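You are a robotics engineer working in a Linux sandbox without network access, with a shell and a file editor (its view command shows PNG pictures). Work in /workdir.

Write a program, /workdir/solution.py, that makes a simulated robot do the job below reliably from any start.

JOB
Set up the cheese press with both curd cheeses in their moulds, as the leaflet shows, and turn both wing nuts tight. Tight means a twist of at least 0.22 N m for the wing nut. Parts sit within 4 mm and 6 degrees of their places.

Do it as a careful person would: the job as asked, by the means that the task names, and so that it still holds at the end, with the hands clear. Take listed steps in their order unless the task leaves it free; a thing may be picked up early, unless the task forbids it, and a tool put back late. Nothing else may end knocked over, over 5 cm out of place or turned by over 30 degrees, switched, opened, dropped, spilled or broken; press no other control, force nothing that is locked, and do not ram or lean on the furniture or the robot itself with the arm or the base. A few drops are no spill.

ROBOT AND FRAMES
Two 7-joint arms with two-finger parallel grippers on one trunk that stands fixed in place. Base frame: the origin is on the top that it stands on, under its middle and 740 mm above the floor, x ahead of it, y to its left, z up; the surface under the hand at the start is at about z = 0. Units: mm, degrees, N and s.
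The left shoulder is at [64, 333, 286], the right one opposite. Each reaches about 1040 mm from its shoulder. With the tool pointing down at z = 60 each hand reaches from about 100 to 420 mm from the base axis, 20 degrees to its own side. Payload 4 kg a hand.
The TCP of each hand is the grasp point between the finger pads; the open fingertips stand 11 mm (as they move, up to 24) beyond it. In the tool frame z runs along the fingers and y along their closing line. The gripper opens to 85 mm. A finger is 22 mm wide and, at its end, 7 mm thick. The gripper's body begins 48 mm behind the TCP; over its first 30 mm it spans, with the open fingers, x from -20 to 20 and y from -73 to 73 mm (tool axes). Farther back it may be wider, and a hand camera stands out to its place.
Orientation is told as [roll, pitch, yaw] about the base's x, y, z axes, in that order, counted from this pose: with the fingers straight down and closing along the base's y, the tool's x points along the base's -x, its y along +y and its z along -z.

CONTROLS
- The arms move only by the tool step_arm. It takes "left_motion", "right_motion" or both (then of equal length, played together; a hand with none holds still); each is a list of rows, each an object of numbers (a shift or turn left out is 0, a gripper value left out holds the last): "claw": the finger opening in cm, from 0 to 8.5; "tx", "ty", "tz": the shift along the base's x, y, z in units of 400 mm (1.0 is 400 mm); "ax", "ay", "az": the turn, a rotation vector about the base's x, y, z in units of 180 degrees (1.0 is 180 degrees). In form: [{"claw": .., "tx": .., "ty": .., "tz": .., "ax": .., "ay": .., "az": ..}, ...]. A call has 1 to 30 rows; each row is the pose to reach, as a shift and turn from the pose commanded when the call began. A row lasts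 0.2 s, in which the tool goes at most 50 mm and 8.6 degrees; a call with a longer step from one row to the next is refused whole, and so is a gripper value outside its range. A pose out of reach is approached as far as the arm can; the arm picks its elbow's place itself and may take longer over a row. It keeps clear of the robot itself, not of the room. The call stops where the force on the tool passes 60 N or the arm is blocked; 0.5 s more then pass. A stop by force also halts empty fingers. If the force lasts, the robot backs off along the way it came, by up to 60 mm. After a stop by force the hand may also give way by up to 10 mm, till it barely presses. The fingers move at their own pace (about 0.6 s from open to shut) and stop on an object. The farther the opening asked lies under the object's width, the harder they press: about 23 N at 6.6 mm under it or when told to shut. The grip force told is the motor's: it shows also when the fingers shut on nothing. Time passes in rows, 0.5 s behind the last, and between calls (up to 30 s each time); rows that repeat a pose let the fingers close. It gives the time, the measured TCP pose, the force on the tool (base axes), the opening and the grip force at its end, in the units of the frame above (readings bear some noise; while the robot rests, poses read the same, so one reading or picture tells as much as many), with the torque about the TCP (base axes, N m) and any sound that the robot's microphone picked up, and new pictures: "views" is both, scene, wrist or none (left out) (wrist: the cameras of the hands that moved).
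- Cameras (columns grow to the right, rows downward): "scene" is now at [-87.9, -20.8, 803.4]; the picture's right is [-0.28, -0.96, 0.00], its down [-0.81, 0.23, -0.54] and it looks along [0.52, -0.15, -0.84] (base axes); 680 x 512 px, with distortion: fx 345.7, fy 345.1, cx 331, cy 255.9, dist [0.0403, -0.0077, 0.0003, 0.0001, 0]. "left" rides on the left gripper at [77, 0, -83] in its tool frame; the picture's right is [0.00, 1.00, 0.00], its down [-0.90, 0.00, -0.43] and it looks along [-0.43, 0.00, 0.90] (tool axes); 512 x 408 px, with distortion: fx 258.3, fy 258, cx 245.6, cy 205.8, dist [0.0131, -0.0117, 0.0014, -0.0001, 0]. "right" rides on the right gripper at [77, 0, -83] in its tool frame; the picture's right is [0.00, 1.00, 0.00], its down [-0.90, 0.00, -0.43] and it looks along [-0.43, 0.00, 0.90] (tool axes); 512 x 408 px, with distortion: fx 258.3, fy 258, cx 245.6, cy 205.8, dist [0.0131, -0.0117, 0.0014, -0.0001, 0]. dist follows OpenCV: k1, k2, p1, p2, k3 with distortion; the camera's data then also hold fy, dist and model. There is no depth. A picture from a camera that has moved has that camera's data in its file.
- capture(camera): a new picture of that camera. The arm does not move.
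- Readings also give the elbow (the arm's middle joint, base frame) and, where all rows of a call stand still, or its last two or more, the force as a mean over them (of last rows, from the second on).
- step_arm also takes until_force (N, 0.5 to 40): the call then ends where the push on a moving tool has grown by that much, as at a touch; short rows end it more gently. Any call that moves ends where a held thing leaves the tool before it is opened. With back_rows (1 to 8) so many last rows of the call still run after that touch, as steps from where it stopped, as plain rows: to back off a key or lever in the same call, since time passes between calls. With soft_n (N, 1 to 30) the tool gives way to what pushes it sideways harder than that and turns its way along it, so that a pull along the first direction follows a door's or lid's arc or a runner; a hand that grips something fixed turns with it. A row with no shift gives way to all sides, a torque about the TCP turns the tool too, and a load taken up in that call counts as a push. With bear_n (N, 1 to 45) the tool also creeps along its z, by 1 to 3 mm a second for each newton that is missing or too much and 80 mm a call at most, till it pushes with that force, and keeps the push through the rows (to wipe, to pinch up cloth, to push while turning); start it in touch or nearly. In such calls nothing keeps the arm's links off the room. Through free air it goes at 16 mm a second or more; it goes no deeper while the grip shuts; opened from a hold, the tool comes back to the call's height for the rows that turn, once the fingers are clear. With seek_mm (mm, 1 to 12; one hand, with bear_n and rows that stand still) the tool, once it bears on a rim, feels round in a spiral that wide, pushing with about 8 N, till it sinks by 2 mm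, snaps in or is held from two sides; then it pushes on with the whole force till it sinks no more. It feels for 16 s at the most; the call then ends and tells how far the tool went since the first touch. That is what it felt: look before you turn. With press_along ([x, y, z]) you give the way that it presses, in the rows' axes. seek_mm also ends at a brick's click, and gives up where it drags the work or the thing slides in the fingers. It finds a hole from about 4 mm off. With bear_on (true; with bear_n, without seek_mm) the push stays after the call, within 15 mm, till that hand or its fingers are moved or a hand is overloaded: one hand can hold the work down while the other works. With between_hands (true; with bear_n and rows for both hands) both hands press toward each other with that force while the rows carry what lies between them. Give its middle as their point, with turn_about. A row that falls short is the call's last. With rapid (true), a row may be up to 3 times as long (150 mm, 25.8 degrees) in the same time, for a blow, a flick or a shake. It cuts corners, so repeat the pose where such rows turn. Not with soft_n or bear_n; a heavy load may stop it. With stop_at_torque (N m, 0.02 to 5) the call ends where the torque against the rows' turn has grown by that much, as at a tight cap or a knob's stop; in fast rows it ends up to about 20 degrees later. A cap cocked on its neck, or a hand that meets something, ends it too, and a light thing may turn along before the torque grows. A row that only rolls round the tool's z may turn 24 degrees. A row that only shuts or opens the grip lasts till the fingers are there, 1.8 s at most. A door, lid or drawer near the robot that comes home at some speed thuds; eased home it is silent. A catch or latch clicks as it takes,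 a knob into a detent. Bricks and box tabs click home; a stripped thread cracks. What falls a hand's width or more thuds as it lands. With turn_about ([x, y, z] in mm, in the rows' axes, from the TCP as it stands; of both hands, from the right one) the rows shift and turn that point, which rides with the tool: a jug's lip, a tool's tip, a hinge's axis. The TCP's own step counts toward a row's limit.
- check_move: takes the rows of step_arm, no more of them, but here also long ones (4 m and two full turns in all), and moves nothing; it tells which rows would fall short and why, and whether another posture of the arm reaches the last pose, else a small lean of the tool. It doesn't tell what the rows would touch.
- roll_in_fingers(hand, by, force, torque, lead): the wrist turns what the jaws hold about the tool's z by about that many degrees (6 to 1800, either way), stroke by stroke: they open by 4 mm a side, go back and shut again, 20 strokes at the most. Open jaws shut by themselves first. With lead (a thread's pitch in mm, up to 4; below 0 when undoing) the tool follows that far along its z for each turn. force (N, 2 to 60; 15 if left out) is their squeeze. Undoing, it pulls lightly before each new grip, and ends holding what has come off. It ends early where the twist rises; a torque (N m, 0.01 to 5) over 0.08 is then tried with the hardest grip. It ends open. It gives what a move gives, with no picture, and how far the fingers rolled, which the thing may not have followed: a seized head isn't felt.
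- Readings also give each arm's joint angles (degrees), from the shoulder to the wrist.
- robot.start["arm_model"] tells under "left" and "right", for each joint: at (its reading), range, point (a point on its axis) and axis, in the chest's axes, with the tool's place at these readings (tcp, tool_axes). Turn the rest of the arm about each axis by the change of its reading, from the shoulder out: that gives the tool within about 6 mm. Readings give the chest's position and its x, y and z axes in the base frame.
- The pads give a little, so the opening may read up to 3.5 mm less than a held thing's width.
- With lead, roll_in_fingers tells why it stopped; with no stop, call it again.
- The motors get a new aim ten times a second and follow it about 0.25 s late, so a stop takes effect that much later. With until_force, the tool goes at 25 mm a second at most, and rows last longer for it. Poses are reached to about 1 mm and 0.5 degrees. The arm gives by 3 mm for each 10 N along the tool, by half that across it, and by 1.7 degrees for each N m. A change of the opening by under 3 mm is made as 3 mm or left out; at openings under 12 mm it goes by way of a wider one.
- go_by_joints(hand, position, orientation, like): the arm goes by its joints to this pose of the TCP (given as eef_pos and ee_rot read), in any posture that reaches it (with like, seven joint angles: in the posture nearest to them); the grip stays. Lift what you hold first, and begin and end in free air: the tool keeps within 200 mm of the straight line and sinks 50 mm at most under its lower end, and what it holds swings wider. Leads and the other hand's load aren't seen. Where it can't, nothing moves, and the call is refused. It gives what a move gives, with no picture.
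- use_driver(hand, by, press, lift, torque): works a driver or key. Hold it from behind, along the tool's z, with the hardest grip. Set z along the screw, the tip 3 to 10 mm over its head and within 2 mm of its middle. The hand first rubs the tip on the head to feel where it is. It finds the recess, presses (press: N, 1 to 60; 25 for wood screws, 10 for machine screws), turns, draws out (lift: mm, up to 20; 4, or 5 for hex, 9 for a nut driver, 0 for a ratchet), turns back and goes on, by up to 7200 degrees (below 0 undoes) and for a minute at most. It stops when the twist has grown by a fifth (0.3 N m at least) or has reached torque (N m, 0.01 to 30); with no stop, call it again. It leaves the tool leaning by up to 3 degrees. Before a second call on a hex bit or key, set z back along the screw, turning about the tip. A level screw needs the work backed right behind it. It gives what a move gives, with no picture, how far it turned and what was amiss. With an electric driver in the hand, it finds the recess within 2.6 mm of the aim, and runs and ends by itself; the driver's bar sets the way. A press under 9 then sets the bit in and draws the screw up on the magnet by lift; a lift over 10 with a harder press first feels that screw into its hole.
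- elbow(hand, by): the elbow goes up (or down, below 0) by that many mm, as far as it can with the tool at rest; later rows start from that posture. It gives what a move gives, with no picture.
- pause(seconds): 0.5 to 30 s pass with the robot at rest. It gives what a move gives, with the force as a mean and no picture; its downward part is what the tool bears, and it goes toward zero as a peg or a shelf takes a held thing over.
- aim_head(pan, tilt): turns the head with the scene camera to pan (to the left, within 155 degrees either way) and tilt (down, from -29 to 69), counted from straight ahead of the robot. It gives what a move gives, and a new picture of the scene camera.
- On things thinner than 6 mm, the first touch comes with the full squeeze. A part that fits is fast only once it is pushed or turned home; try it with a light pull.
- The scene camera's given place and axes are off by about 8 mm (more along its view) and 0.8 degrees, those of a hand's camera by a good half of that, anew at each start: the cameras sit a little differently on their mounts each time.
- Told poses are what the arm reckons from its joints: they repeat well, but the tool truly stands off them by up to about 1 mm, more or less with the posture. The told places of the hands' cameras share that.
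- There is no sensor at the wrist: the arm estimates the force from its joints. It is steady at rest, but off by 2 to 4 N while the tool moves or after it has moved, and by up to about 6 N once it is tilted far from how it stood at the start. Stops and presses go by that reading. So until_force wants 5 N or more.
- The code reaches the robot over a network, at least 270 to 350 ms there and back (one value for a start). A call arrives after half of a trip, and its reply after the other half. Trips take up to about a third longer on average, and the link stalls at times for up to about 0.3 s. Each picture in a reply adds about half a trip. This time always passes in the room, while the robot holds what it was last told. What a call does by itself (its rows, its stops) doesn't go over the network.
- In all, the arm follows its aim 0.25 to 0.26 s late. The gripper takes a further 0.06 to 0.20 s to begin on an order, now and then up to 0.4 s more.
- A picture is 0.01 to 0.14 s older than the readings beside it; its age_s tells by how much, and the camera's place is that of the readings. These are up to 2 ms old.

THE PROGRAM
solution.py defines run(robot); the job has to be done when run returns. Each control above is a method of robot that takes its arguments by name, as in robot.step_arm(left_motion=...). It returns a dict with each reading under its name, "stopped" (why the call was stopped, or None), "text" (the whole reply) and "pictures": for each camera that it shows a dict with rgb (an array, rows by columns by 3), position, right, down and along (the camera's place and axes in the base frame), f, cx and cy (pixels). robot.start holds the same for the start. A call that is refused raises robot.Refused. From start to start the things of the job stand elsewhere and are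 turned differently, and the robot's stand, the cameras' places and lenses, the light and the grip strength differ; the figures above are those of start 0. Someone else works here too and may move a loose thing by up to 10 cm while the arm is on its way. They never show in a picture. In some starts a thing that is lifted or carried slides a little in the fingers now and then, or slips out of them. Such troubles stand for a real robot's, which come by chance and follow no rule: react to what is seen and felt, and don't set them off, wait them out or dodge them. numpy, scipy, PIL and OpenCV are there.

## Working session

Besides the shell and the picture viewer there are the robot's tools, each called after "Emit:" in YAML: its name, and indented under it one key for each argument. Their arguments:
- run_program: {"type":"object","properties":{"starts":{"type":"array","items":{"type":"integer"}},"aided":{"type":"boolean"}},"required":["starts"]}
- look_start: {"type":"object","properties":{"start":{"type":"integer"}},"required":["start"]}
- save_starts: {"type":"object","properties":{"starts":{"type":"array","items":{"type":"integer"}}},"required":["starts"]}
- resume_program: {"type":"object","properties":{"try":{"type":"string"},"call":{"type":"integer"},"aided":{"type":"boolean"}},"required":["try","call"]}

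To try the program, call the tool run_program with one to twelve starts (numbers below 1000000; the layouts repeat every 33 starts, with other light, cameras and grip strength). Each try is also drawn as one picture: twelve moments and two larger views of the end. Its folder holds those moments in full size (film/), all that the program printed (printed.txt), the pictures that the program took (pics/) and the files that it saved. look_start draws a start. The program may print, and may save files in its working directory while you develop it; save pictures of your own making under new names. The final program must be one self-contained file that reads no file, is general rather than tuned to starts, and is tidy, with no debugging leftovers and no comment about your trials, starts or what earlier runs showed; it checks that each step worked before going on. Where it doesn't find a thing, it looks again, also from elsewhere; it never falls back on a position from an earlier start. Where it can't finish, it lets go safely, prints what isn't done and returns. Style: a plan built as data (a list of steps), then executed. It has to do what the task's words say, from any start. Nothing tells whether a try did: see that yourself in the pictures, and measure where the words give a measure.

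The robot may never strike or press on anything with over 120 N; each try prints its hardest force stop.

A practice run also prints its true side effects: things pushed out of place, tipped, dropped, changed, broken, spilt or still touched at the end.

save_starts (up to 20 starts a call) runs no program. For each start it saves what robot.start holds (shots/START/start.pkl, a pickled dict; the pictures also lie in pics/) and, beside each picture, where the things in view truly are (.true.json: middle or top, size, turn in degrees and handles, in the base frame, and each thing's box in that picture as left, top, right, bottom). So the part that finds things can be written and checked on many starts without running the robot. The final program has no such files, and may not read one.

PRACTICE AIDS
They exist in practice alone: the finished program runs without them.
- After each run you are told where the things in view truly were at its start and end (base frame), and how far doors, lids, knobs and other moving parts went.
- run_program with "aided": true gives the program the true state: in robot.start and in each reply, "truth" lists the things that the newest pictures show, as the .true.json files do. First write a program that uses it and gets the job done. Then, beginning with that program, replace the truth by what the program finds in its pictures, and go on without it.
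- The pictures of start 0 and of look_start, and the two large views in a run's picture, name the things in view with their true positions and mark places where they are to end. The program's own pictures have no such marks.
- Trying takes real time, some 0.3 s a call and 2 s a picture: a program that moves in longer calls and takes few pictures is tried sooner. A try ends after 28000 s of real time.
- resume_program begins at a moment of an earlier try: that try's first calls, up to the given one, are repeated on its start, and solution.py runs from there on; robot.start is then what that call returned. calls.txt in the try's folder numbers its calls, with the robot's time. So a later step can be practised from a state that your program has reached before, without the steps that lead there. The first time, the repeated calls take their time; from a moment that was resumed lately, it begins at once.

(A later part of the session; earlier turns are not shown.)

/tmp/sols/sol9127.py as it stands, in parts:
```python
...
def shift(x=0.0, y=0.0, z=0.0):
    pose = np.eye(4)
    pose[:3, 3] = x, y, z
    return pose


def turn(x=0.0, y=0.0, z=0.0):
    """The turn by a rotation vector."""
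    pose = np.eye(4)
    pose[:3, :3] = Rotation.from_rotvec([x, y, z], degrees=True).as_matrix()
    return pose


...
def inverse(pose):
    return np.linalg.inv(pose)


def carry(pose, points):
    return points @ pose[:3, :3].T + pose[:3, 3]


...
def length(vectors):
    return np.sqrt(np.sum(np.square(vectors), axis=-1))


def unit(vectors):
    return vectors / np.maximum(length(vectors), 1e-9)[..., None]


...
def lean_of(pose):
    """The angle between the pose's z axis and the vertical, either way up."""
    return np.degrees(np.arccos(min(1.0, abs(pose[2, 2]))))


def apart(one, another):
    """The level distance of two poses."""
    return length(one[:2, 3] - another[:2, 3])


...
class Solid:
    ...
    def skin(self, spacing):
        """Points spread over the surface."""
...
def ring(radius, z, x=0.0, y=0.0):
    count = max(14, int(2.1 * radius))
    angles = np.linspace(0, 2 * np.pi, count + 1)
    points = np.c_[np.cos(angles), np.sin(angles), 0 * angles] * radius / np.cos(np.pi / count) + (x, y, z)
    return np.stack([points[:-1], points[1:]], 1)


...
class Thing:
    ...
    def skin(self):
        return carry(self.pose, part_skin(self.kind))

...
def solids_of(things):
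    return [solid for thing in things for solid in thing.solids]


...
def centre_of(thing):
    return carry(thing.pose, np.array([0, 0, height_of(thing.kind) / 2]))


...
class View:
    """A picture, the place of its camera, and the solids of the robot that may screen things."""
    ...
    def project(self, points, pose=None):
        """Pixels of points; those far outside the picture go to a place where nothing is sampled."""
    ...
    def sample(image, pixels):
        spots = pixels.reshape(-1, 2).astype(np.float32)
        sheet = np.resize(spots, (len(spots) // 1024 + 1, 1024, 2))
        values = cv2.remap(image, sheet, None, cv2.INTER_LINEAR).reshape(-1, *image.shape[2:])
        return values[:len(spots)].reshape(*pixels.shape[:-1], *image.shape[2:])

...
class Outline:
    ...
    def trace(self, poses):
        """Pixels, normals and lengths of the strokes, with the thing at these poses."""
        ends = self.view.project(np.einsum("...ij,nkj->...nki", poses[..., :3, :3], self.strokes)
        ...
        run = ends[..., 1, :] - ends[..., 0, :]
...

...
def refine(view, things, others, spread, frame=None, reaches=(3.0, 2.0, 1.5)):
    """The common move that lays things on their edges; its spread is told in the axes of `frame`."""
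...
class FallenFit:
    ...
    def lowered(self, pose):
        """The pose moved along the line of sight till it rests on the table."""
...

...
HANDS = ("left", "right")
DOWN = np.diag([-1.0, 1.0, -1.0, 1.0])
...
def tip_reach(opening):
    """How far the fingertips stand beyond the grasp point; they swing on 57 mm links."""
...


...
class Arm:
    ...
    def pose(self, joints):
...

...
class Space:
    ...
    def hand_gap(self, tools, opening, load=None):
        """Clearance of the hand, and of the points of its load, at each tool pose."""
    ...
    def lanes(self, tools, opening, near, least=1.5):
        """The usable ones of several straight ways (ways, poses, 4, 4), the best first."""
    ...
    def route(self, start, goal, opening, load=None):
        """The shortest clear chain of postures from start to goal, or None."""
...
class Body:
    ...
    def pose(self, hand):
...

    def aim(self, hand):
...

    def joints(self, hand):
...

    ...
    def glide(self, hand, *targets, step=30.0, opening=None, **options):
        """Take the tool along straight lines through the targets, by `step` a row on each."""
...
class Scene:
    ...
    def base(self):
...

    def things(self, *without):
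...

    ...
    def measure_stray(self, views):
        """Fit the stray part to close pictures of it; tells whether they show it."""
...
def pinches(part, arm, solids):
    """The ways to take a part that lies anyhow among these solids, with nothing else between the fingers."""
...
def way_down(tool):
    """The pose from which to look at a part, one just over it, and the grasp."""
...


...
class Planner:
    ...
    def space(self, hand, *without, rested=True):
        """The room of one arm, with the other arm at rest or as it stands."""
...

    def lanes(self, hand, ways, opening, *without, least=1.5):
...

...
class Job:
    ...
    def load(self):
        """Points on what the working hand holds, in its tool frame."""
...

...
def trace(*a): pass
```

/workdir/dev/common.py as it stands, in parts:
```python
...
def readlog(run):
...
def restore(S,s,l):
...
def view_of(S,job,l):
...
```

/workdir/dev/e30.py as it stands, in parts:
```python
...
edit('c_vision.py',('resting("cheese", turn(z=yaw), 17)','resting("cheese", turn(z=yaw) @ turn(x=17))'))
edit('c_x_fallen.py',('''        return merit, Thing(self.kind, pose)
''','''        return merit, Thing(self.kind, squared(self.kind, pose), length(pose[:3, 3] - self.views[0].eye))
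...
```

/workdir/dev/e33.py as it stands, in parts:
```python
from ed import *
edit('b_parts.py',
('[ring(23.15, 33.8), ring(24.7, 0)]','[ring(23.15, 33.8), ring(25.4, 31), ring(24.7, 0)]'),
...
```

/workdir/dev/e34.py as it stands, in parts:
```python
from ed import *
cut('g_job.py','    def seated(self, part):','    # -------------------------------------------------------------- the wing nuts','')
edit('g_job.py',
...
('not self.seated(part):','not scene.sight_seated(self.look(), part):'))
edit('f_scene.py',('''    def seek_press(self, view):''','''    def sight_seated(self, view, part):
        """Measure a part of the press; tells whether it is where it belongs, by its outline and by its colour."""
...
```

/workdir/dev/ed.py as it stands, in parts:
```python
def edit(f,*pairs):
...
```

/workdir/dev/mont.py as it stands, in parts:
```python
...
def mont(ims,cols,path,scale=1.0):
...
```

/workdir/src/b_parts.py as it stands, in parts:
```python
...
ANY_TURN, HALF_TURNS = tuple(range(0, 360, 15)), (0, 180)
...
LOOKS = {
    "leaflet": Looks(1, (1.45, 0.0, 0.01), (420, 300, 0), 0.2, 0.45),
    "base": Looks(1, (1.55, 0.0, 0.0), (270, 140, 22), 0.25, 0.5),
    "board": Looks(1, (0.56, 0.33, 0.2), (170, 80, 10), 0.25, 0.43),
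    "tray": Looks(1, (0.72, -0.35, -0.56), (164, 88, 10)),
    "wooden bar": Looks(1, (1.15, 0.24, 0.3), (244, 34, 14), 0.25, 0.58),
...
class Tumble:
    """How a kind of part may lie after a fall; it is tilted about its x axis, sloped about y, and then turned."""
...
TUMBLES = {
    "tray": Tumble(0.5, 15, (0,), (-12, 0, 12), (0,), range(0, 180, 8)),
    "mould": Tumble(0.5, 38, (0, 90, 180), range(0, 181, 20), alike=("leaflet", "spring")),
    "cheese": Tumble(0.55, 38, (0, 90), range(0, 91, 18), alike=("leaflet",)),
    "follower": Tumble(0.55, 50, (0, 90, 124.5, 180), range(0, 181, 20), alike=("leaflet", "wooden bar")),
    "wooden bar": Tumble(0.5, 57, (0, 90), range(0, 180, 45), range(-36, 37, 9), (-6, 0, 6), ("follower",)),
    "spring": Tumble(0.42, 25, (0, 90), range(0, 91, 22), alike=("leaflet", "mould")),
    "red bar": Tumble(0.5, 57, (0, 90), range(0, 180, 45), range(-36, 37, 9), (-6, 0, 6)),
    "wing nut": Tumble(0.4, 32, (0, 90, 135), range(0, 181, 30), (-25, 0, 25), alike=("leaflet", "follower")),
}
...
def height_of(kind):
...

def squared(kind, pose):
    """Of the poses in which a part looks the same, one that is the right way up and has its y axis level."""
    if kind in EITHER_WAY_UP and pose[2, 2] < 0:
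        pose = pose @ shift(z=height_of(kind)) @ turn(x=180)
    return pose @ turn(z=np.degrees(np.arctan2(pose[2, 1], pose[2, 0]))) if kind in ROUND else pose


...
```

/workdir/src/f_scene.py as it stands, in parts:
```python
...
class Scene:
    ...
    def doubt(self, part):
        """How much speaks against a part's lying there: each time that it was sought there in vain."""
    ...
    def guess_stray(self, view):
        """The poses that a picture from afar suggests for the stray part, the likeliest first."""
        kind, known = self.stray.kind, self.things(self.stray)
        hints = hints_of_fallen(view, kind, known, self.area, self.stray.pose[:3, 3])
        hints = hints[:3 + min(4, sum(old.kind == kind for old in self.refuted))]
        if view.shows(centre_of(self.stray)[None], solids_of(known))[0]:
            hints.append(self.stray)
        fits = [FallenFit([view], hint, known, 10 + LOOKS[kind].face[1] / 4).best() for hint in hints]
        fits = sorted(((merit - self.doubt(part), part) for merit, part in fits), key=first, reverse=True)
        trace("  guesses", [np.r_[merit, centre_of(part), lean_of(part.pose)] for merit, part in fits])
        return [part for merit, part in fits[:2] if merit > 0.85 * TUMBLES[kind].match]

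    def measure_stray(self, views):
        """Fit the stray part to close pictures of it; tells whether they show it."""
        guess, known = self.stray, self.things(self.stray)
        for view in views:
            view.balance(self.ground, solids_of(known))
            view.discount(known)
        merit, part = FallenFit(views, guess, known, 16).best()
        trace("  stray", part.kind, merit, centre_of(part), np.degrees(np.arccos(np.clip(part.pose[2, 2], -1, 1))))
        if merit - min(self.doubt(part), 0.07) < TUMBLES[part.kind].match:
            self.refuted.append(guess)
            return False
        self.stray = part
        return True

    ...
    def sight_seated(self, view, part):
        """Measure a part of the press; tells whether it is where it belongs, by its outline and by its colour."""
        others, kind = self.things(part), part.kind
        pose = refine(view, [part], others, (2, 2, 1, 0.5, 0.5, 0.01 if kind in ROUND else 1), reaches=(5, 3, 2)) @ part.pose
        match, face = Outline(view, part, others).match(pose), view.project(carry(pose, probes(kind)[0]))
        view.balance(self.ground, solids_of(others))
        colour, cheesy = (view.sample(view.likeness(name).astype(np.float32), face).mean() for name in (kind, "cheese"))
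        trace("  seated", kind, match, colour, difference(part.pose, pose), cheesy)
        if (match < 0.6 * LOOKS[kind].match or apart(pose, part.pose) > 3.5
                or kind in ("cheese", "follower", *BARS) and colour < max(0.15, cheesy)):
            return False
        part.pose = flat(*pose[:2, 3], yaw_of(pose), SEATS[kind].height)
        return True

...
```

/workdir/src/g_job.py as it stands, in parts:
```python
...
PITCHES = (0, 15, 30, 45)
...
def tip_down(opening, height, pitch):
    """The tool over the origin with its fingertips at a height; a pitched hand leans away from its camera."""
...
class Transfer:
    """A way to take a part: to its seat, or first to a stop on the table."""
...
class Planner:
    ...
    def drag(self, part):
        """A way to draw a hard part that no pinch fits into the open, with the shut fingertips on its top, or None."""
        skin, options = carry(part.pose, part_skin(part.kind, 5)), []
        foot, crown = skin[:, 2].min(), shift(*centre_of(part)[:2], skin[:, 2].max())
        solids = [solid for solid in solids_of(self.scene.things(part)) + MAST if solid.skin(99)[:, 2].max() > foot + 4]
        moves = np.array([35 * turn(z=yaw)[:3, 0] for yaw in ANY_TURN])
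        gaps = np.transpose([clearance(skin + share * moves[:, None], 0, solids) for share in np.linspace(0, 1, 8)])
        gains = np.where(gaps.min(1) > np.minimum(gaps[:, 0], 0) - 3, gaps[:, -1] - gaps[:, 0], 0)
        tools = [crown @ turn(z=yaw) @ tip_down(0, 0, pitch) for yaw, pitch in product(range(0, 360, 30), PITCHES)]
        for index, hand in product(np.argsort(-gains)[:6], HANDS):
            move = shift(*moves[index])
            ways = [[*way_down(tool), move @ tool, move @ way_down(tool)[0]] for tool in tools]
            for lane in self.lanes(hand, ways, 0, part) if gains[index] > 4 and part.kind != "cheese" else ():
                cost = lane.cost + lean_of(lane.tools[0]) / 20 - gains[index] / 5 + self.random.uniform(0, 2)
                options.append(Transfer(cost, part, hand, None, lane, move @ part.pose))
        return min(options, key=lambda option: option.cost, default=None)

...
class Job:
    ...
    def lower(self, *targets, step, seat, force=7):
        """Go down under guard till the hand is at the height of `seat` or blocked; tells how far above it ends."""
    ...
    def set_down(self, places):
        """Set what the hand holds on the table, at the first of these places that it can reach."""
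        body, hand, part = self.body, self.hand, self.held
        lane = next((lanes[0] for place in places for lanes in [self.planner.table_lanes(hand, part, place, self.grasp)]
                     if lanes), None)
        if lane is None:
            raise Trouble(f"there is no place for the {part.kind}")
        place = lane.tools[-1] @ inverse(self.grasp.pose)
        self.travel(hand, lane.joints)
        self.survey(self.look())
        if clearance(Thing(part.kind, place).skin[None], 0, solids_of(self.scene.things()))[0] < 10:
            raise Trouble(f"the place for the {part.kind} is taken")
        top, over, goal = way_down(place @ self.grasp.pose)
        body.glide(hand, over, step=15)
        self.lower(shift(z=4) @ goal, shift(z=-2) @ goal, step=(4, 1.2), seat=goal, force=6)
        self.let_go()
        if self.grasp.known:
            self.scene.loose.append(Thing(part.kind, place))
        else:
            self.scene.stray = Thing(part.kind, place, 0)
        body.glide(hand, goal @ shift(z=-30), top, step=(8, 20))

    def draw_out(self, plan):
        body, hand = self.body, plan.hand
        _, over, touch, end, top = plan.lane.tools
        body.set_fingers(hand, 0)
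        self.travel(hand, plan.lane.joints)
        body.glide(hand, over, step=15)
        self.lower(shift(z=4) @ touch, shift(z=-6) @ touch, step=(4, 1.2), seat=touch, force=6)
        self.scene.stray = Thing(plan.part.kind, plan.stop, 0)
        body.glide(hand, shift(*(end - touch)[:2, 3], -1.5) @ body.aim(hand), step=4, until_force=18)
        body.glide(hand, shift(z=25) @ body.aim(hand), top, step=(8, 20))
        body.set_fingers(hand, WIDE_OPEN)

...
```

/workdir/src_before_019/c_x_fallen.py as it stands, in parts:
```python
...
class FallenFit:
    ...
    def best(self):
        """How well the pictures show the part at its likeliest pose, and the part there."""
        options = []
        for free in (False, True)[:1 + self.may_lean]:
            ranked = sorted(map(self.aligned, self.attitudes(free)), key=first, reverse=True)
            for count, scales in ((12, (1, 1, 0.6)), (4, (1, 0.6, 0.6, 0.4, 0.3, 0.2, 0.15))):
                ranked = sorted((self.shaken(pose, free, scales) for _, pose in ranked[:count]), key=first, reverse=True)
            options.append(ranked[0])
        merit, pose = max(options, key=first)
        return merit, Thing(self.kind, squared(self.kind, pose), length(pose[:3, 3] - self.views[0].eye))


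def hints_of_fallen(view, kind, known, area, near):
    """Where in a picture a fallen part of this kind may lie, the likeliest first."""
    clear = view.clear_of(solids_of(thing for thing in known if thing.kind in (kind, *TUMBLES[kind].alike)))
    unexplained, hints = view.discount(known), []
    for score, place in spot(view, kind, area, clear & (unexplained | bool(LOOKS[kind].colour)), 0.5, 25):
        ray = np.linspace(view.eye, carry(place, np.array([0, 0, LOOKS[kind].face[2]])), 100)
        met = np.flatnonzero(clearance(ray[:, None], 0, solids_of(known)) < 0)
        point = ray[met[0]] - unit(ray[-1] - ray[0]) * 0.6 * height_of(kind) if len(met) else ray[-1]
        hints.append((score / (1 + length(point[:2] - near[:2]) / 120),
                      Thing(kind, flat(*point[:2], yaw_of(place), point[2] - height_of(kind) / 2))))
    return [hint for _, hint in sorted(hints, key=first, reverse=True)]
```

```bash
cd /workdir/dev; grep -A6 DRAG ../runs/019_start95/trace.txt; cat > c40.py <<'E'
from common import *; import load,time; S=load.load()
np.set_printoptions(precision=2,suppress=True,linewidth=200)
L=readlog('019_start72'); ls=[l for l in L if 1195<l['readings']['time']<1212]; print(len(ls))
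job=restore(S,72,ls[-1]); sc=job.scene; views=[view_of(S,restore(S,72,l),l) for l in ls]
sc.stray=S.Thing('wing nut',S.shift(171,34,25),100); print(sc.measure_stray(views)); part=sc.stray
pickle.dump(part.pose,open('/tmp/p72.pkl','wb'))
print(S.inverse(sc.base.pose)@part.pose)
print(len(S.pinches(part,job.body.arms['left'],S.solids_of(sc.things(part)))))
crown=S.shift(*S.centre_of(part)[:2],part.skin[:,2].max())
for hand in S.HANDS:
  sp=job.planner.space(hand,part)
  for pitch in (15,30,45,60,-15,-30,-45,-60):
    tools=np.array([crown@S.turn(z=y)@S.shift(0,0,11*abs(np.sin(np.radians(pitch))))@S.turn(y=pitch)@S.DOWN@S.shift(z=-S.tip_reach(0)) for y in range(0,360,30)])
    print(hand,pitch,sp.hand_gap(tools,0).round(),[len(job.planner.lanes(hand,[[t]],0,part)) for t in tools],[len(job.planner.lanes(hand,[S.way_down(t)],0,part)) for t in tools])
E
python3 c40.py
```

```text
1191 RESCUE wing nut left -2.71 DRAG 0.00 None [332.88 215.77]
1216   lower None -6.09 [ 0.5 -1.1  2.5]
1225 picture 124 call 401
1233 picture 125 call 403
1233   stray wing nut 0.34 [314.62 168.77   8.7 ] 90.00
1233 look at left 73.66 142.44 ['wing nut']
1250 picture 126 call 405
2
True
[[   0.33   -0.11    0.94 -123.93]
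 [   0.9    -0.27   -0.35    6.93]
 [   0.29    0.96    0.01   32.63]
 [   0.      0.      0.      1.  ]]
0
left 15 [-11. -11. -11. -11. -11. -11. -11. -11. -11. -11. -11. -11.] [0, 0, 0, 0, 0, 0, 0, 0, 0, 0, 0, 0] [0, 0, 0, 0, 0, 0, 0, 0, 0, 0, 0, 0]
left 30 [-12. -12.  -9.  -7.  -4.  -8.  -8.  -9. -12. -12. -12. -12.] [0, 0, 0, 0, 0, 0, 0, 0, 0, 0, 0, 0] [0, 0, 0, 0, 0, 0, 0, 0, 0, 0, 0, 0]
left 45 [-10.  -5.  -1.   1.   3. -12. -18. -18. -12. -10. -12. -12.] [0, 0, 0, 0, 0, 0, 0, 0, 0, 0, 0, 0] [0, 0, 0, 0, 0, 0, 0, 0, 0, 0, 0, 0]
left 60 [-10.  -2.   2.   3.   5. -16. -30. -19. -13. -10. -12. -11.] [0, 0, 5, 0, 0, 0, 0, 0, 0, 0, 0, 0] [0, 0, 0, 0, 0, 0, 0, 0, 0, 0, 0, 0]
left -15 [-11. -11. -11. -11. -11. -11. -11. -11. -11. -11. -11. -11.] [0, 0, 0, 0, 0, 0, 0, 0, 0, 0, 0, 0] [0, 0, 0, 0, 0, 0, 0, 0, 0, 0, 0, 0]
left -30 [-16. -12. -12. -12. -12. -12. -12. -12.  -9.  -7.  -4.  -8.] [0, 0, 0, 0, 0, 0, 0, 0, 0, 0, 0, 0] [0, 0, 0, 0, 0, 0, 0, 0, 0, 0, 0, 0]
left -45 [-27. -19. -12. -10. -12. -12. -10.  -5.  -1.   1.   3. -12.] [0, 0, 0, 0, 0, 0, 0, 0, 0, 0, 0, 0] [0, 0, 0, 0, 0, 0, 0, 0, 0, 0, 0, 0]
left -60 [-39. -26. -13. -10. -12. -12. -10.  -2.   2.   3.   5. -16.] [0, 0, 0, 0, 0, 0, 0, 0, 5, 0, 0, 0] [0, 0, 0, 0, 0, 0, 0, 0, 0, 0, 0, 0]
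right 15 [-11. -11. -11. -11. -11. -11. -11. -11. -11. -11. -11. -11.] [0, 0, 0, 0, 0, 0, 0, 0, 0, 0, 0, 0] [0, 0, 0, 0, 0, 0, 0, 0, 0, 0, 0, 0]
right 30 [-12. -12.  -9.  -7.  -4.  -8.  -8.  -9. -12. -12. -12. -12.] [0, 0, 0, 0, 0, 0, 0, 0, 0, 0, 0, 0] [0, 0, 0, 0, 0, 0, 0, 0, 0, 0, 0, 0]
right 45 [-10.  -5.  -1.   1.   3. -12. -18. -18. -12. -10. -12. -12.] [0, 0, 0, 0, 0, 0, 0, 0, 0, 0, 0, 0] [0, 0, 0, 0, 0, 0, 0, 0, 0, 0, 0, 0]
right 60 [-10.  -2.   2.   3.   5. -16. -30. -19. -13. -10. -12. -11.] [0, 0, 0, 0, 0, 0, 0, 0, 0, 0, 0, 0] [0, 0, 0, 0, 0, 0, 0, 0, 0, 0, 0, 0]
right -15 [-11. -11. -11. -11. -11. -11. -11. -11. -11. -11. -11. -11.] [0, 0, 0, 0, 0, 0, 0, 0, 0, 0, 0, 0] [0, 0, 0, 0, 0, 0, 0, 0, 0, 0, 0, 0]
right -30 [-16. -12. -12. -12. -12. -12. -12. -12.  -9.  -7.  -4.  -8.] [0, 0, 0, 0, 0, 0, 0, 0, 0, 0, 0, 0] [0, 0, 0, 0, 0, 0, 0, 0, 0, 0, 0, 0]
right -45 [-27. -19. -12. -10. -12. -12. -10.  -5.  -1.   1.   3. -12.] [0, 0, 0, 0, 0, 0, 0, 0, 0, 0, 0, 0] [0, 0, 0, 0, 0, 0, 0, 0, 0, 0, 0, 0]
right -60 [-39. -26. -13. -10. -12. -12. -10.  -2.   2.   3.   5. -16.] [0, 0, 0, 0, 0, 0, 0, 0, 0, 0, 0, 0] [0, 0, 0, 0, 0, 0, 0, 0, 0, 0, 0, 0]
```

```bash
cd /workdir/dev; python3 - <<'E'
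from ed import *
edit('g_job.py',
('''        tools = [crown @ turn(z=yaw) @ tip_down(0, 0, pitch) for yaw, pitch in product(range(0, 360, 30), PITCHES)]
        for index, hand in product(np.argsort(-gains)[:6], HANDS):
            move = shift(*moves[index])
            ways = [[*way_down(tool), move @ tool, move @ way_down(tool)[0]] for tool in tools]
            for lane in self.lanes(hand, ways, 0, part) if gains[index] > 4 and part.kind != "cheese" else ():
                cost = lane.cost + lean_of(lane.tools[0]) / 20 - gains[index] / 5 + self.random.uniform(0, 2)
                options.append(Transfer(cost, part, hand, None, lane, move @ part.pose))
''','''        tools = np.array([crown @ turn(z=yaw) @ tip_down(0, 0, pitch) for yaw, pitch in product(ANY_TURN, range(0, 73, 18))])
        tools, back = tools[self.space(HANDS[0], part).hand_gap(tools, 0) > 1.5], shift(z=-60)
        for index, hand in product(np.argsort(-gains)[:8], HANDS if len(tools) and part.kind != "cheese" else ()):
            move = shift(*moves[index])
            ways = [[shift(z=6) @ tool @ back, shift(z=6) @ tool, tool, move @ tool, move @ tool @ back] for tool in tools]
            for lane in self.lanes(hand, ways, 0, part) if gains[index] > 4 else ():
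                cost = lane.cost + lean_of(lane.tools[0]) / 20 - gains[index] / 5 + self.random.uniform(0, 2)
                options.append(Transfer(cost, part, hand, None, lane, shift(*0.6 * moves[index]) @ part.pose))
'''),
('''        body.glide(hand, over, step=15)
        self.lower(shift(z=4) @ touch, shift(z=-6) @ touch, step=(4, 1.2), seat=touch, force=6)
''','''        body.glide(hand, over, step=8, until_force=12)
        self.lower(shift(z=-12) @ touch, step=(1.2,), seat=touch, force=6)
'''),
('''        body.glide(hand, shift(z=25) @ body.aim(hand), top, step=(8, 20))
''','''        body.glide(hand, shift(z=(end - body.aim(hand))[2, 3]) @ body.aim(hand), top, step=(5, 15))
'''))
edit('b_parts.py',('"spring": Tumble(0.42','"spring": Tumble(0.32'),('"wing nut": Tumble(0.4,','"wing nut": Tumble(0.37,'),('"mould": Tumble(0.5,','"mould": Tumble(0.47,'))
edit('f_scene.py',('min(self.doubt(part), 0.07)','min(self.doubt(part), 0.05)'),('if merit > 0.85 * TUMBLES[kind].match]','if merit > TUMBLES[kind].match]'))
E
cat > c41.py <<'E'
from common import *; import load,time; S=load.load()
np.set_printoptions(precision=2,suppress=True,linewidth=200)
L=readlog('019_start72'); ls=[l for l in L if 1195<l['readings']['time']<1212]
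job=restore(S,72,ls[-1]); part=job.scene.stray=S.Thing('wing nut',pickle.load(open('/tmp/p72.pkl','rb')),100)
t0=time.time(); p=job.planner.drag(part); print(time.time()-t0, p and (p.hand,p.cost,S.lean_of(p.lane.tools[0]),p.stop[:3,3]-part.pose[:3,3]))
if p: print(job.planner.space(p.hand).route(job.body.joints(p.hand),p.lane.joints,0))
E
python3 c41.py
cat > c42.py <<'E'
# collect the inspect views of moulds with their fits
from common import *; import load,time,re,glob; S=load.load(); out=[]
for f in sorted(glob.glob('/workdir/runs/01[5-9]*/trace.txt')):
    run=f.split('/')[-2]; s=int(run.split('start')[1]); ev=re.findall(r'(\d+)   stray mould (\S+) \[(.*?)\] (\S+)\n\d+   truly \[(.*?)\] (\d+)',open(f).read())
    if not ev: continue
    L=readlog(run)
    for t,m,c,tl,tc,tt in ev:
        ls=[l for l in L if l['readings']['time']<=int(t)+.6][-2:]; job=restore(S,s,ls[-1]); sc=job.scene; views=[view_of(S,restore(S,s,l),l) for l in ls]
        c=np.array(c.split(),float); sc.stray=S.Thing('mould',S.shift(*c-(0,0,24)),100); sc.measure_stray(views)
        out.append((run,t,int(tt),sc.stray.pose,[(l['pic'],v.pose) for l,v in zip(ls,views)])); print(run,t,tt,np.degrees(np.arccos(np.clip(sc.stray.pose[2,2],-1,1))).round(),flush=True)
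pickle.dump(out,open('/tmp/moulds.pkl','wb'))
E
timeout 550 python3 c42.py
```

```text
1.0373926162719727 ('left', np.float64(2.165527943726832), np.float64(72.0), array([-14.85,  14.85,   0.  ]))
[[-29.    69.2  -50.   118.1  -14.3   52.3  132.5 ]
 [-29.64  77.52 -50.   116.24  -6.28  48.85 129.46]]
017_start41 363 90 90.0
017_start41 442 0 0.0
017_start41 557 0 0.0
017_start46 485 0 0.0
017_start52 359 90 90.0
017_start52 493 90 90.0
017_start52 617 90 90.0
017_start52 681 180 180.0
017_start52 749 90 90.0
017_start52 825 0 0.0
017_start52 917 0 0.0
017_start57 464 90 90.0
017_start57 556 0 0.0
017_start57 632 0 1.0
019_start67 383 180 0.0
019_start67 626 90 90.0
019_start67 707 0 0.0
019_start72 321 90 90.0
019_start72 376 0 0.0
019_start72 476 0 0.0
019_start80 333 0 0.0
019_start80 405 0 0.0
019_start95 235 0 0.0
019_start95 304 0 0.0
```

```bash
cd /workdir/dev; cat > c43.py <<'E'
from common import *; import load; S=load.load(); from mont import mont
np.set_printoptions(precision=2,suppress=True,linewidth=200); ims=[]
for run,t,tt,pose,vs in pickle.load(open('/tmp/moulds.pkl','rb')):
    for pic,vp in vs:
        v=S.View(pic); v.pose=vp; e=S.carry(S.inverse(pose),v.eye); z=48 if e[2]>24 else 0
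        facing=abs(S.unit(e-(0,0,z))[2])
        g=np.log(v.rgb.mean(2)+3).astype(np.float32)
        prof=np.array([v.sample(g,v.project(S.carry(pose,S.ring(30,0)[:,0]*r/30+(0,0,z)))) for r in (21,23,25,27,28,29)])
        signed=np.median(prof[3:].max(0)-prof[1]); ab=np.median(np.abs(prof[2:5]-prof[1]).max(0)); ab3=np.percentile(prof[3:].max(0)-prof[:3].min(0),70)
        print(run,t,tt,'end',z,'facing %.2f signed %.3f abs %.3f p70 %.3f'%(facing,signed,ab,ab3))
        if tt:
            p=v.project(S.carry(pose,np.array([0,0,24.]))).astype(int); r=int(258*48/S.length(e)); im=np.pad(pic['rgb'],((200,200),(200,200),(0,0)))[p[1]-r+200:p[1]+r+200,p[0]-r+200:p[0]+r+200]
            im=cv2.resize(im,(240,240),interpolation=cv2.INTER_CUBIC); cv2.putText(im,'%s z%d f%.2f %.2f %.2f'%(t,z,facing,signed,ab3),(3,14),0,.5,(255,0,0)); ims.append(im)
mont(ims,6,'/workdir/v/a.png')
E
python3 c43.py
```

```text
017_start41 363 90 end 0 facing 0.17 signed -0.018 abs 0.101 p70 0.073
017_start41 363 90 end 48 facing 0.23 signed 0.204 abs 0.139 p70 0.400
017_start41 442 0 end 48 facing 0.91 signed 0.533 abs 0.453 p70 1.122
017_start41 442 0 end 48 facing 0.91 signed 0.573 abs 0.485 p70 0.798
017_start41 557 0 end 48 facing 0.90 signed 0.582 abs 0.444 p70 0.809
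017_start41 557 0 end 48 facing 0.89 signed 0.620 abs 0.522 p70 0.841
017_start46 485 0 end 48 facing 0.61 signed 0.452 abs 0.310 p70 0.653
017_start46 485 0 end 48 facing 1.00 signed 0.655 abs 0.628 p70 1.389
017_start52 359 90 end 48 facing 0.21 signed 0.036 abs 0.072 p70 0.358
017_start52 359 90 end 48 facing 0.08 signed -0.039 abs 0.070 p70 -0.002
017_start52 493 90 end 48 facing 0.17 signed 0.056 abs 0.102 p70 0.138
017_start52 493 90 end 48 facing 0.03 signed -0.056 abs 0.074 p70 -0.005
017_start52 617 90 end 48 facing 0.20 signed 0.034 abs 0.092 p70 0.164
017_start52 617 90 end 48 facing 0.07 signed -0.020 abs 0.046 p70 0.012
017_start52 681 180 end 0 facing 0.89 signed -0.002 abs 0.026 p70 0.015
017_start52 681 180 end 0 facing 0.90 signed 0.015 abs 0.029 p70 0.074
017_start52 749 90 end 0 facing 0.17 signed 0.034 abs 0.090 p70 0.168
017_start52 749 90 end 48 facing 0.27 signed 0.218 abs 0.210 p70 0.437
017_start52 825 0 end 48 facing 0.91 signed 0.516 abs 0.469 p70 0.820
017_start52 825 0 end 48 facing 0.91 signed 0.648 abs 0.492 p70 0.829
017_start52 917 0 end 48 facing 0.91 signed 0.586 abs 0.476 p70 0.776
017_start52 917 0 end 48 facing 0.91 signed 0.500 abs 0.436 p70 0.702
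017_start57 464 90 end 0 facing 0.27 signed 0.021 abs 0.103 p70 0.123
017_start57 464 90 end 48 facing 0.01 signed -0.005 abs 0.027 p70 0.017
017_start57 556 0 end 48 facing 0.91 signed 0.718 abs 0.593 p70 0.976
017_start57 556 0 end 48 facing 0.91 signed 0.679 abs 0.552 p70 0.854
017_start57 632 0 end 48 facing 0.92 signed 0.669 abs 0.565 p70 0.815
017_start57 632 0 end 48 facing 0.91 signed 0.611 abs 0.448 p70 0.814
019_start67 383 180 end 48 facing 0.89 signed -0.023 abs 0.103 p70 -0.011
019_start67 383 180 end 48 facing 0.90 signed -0.006 abs 0.047 p70 0.012
019_start67 626 90 end 0 facing 0.64 signed 0.014 abs 0.059 p70 0.107
019_start67 626 90 end 48 facing 0.25 signed 0.180 abs 0.230 p70 0.405
019_start67 707 0 end 48 facing 0.91 signed 0.598 abs 0.457 p70 0.825
019_start67 707 0 end 48 facing 0.90 signed 0.750 abs 0.522 p70 0.933
019_start72 321 90 end 0 facing 0.67 signed 0.121 abs 0.122 p70 0.331
019_start72 321 90 end 48 facing 0.67 signed 0.472 abs 0.230 p70 0.675
019_start72 376 0 end 48 facing 0.90 signed 0.513 abs 0.364 p70 0.708
019_start72 376 0 end 48 facing 0.90 signed 0.707 abs 0.427 p70 0.924
019_start72 476 0 end 48 facing 0.90 signed 0.755 abs 0.611 p70 0.952
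019_start72 476 0 end 48 facing 0.89 signed 0.492 abs 0.417 p70 0.696
019_start80 333 0 end 48 facing 0.89 signed 0.635 abs 0.537 p70 0.925
019_start80 333 0 end 48 facing 0.89 signed 0.644 abs 0.557 p70 0.928
019_start80 405 0 end 48 facing 0.89 signed 0.703 abs 0.525 p70 0.948
019_start80 405 0 end 48 facing 0.89 signed 0.541 abs 0.462 p70 0.761
019_start95 235 0 end 48 facing 0.90 signed 0.494 abs 0.392 p70 0.812
019_start95 235 0 end 48 facing 0.90 signed 0.456 abs 0.368 p70 0.765
019_start95 304 0 end 48 facing 0.90 signed 0.675 abs 0.493 p70 0.815
019_start95 304 0 end 48 facing 0.91 signed 0.633 abs 0.512 p70 0.867
```

View /workdir/v/a.png

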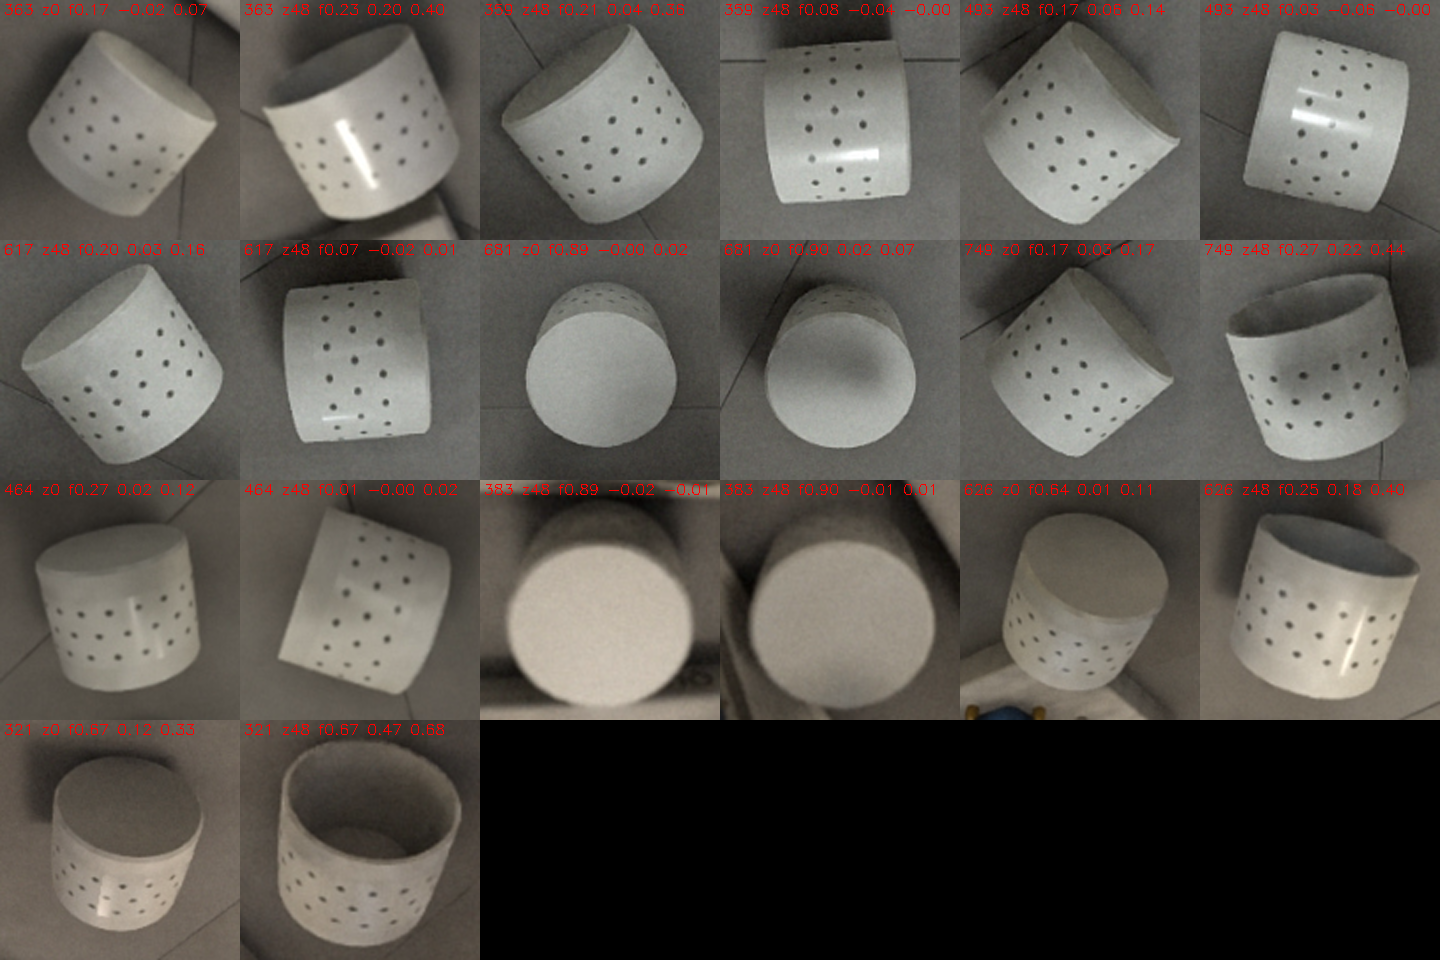

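```bash
cd /workdir/dev; python3 - <<'E'
from ed import *
edit('c_x_fallen.py',
('''        merit, pose = max(options, key=first)
        return merit,''','''        merit, pose = max(options, key=first)
        if self.kind == "mould" and sum(mouth_shown(view, pose) for view in self.views) < 0:
            pose = flipped(self.kind, pose)
        return merit,'''),
('''def hints_of_fallen(''','''def mouth_shown(view, pose):
    """How much speaks for a mould's mouth being where the pose has it, and not its plain bottom.

    The mouth shows as a bright rim round a dark hollow.
    """
    eye = carry(inverse(pose), view.eye) - (0, 0, 24)
    end = np.sign(eye[2])
    rings = np.array([ring(30, 0)[:, 0] * radius / 30 + (0, 0, 24 + 24 * end) for radius in (23, 27, 28, 29)])
    greys = np.log(view.sample(view.rgb, view.project(carry(pose, rings))).mean(-1) + 3)
    facing = max(end * unit(eye - (0, 0, 24 * end))[2] - 0.1, 0)
    return end * facing * (np.median(greys[1:].max(0) - greys[0]) - 0.15)


def hints_of_fallen('''))
edit('b_parts.py',
('''def squared(kind, pose):
''','''def flipped(kind, pose):
    return pose @ shift(z=height_of(kind)) @ turn(x=180)


def squared(kind, pose):
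'''),
('''        pose = pose @ shift(z=height_of(kind)) @ turn(x=180)
    return pose @ turn''','''        pose = flipped(kind, pose)
    return pose @ turn'''))
edit('f_scene.py',
('''        if (match < 0.6 * LOOKS[kind].match or apart(pose, part.pose) > 3.5
''','''        if (match < 0.6 * LOOKS[kind].match or apart(pose, part.pose) > 3.5 or kind == "mould" and mouth_shown(view, pose) < 0
'''))
E
cat > c44.py <<'E'
from common import *; import load,re,glob; S=load.load()
for run,t,tt,pose,vs in pickle.load(open('/tmp/moulds.pkl','rb')):
    V=[]
    for pic,vp in vs: v=S.View(pic); v.pose=vp; V.append(S.mouth_shown(v,pose))
    if tt: print(run,t,tt,np.round(V,3))
for f in sorted(glob.glob('/workdir/runs/01[3-9]*/trace.txt')):
    run=f.split('/')[-2]; s=int(run.split('start')[1]); ev=re.findall(r'picture (\d+) call \d+\n\d+   seated mould',open(f).read())
    if not ev: continue
    L=readlog(run); out=[]
    for i in map(int,ev):
        l=L[i]; job=restore(S,s,l); v=view_of(S,job,l); m=min([t for k,t in job.scene.press.items() if k[0]=='mould'],key=lambda t:S.apart(t.pose,v.tool))
        pose=S.refine(v,[m],job.scene.things(m),(2,2,1,.5,.5,.01),reaches=(5,3,2))@m.pose; out.append(round(float(S.mouth_shown(v,pose)),2))
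    print(run,out,flush=True)
E
timeout 500 python3 c44.py
```

```text
017_start41 363 90 [0.012 0.007]
017_start52 359 90 [-0.012 -0.   ]
017_start52 493 90 [-0.006 -0.   ]
017_start52 617 90 [-0.011 -0.   ]
017_start52 681 180 [0.121 0.107]
017_start52 749 90 [0.008 0.011]
017_start57 464 90 [ 0.022 -0.   ]
019_start67 383 180 [-0.137 -0.125]
019_start67 626 90 [0.073 0.005]
019_start72 321 90 [0.017 0.183]
013_start0 [0.35, 0.36]
013_start1 [0.38, 0.38]
014_start0 [0.36, 0.37]
014_start11 [0.41, 0.31]
014_start2 [0.43, 0.38]
014_start23 [0.34, 0.32]
014_start25 [0.26, 0.49]
014_start5 [0.27, 0.32]
015_start11 [0.39, 0.4]
015_start23 [0.34, 0.32]
015_start25 [0.26, 0.5]
015_start3 [0.45]
015_start4 [0.33, 0.26]
015_start6 [0.52, 0.44]
015_start7 [0.35, 0.3]
015_start8 [0.54, 0.44]
016_start12 [0.35, 0.33]
016_start17 [0.48]
016_start22 [0.37, 0.33]
017_start41 [0.31, 0.39]
017_start46 [0.42, 0.38]
017_start52 [0.31, 0.24]
017_start57 [0.34]
019_start67 [-0.13, 0.35]
019_start72 [0.49, 0.35]
019_start80 [0.38, 0.26]
019_start95 [0.26, 0.34]
```

```bash
cd /workdir/dev; python3 load.py; cp -r ../src ../src_020
```

```text
(no output)
```

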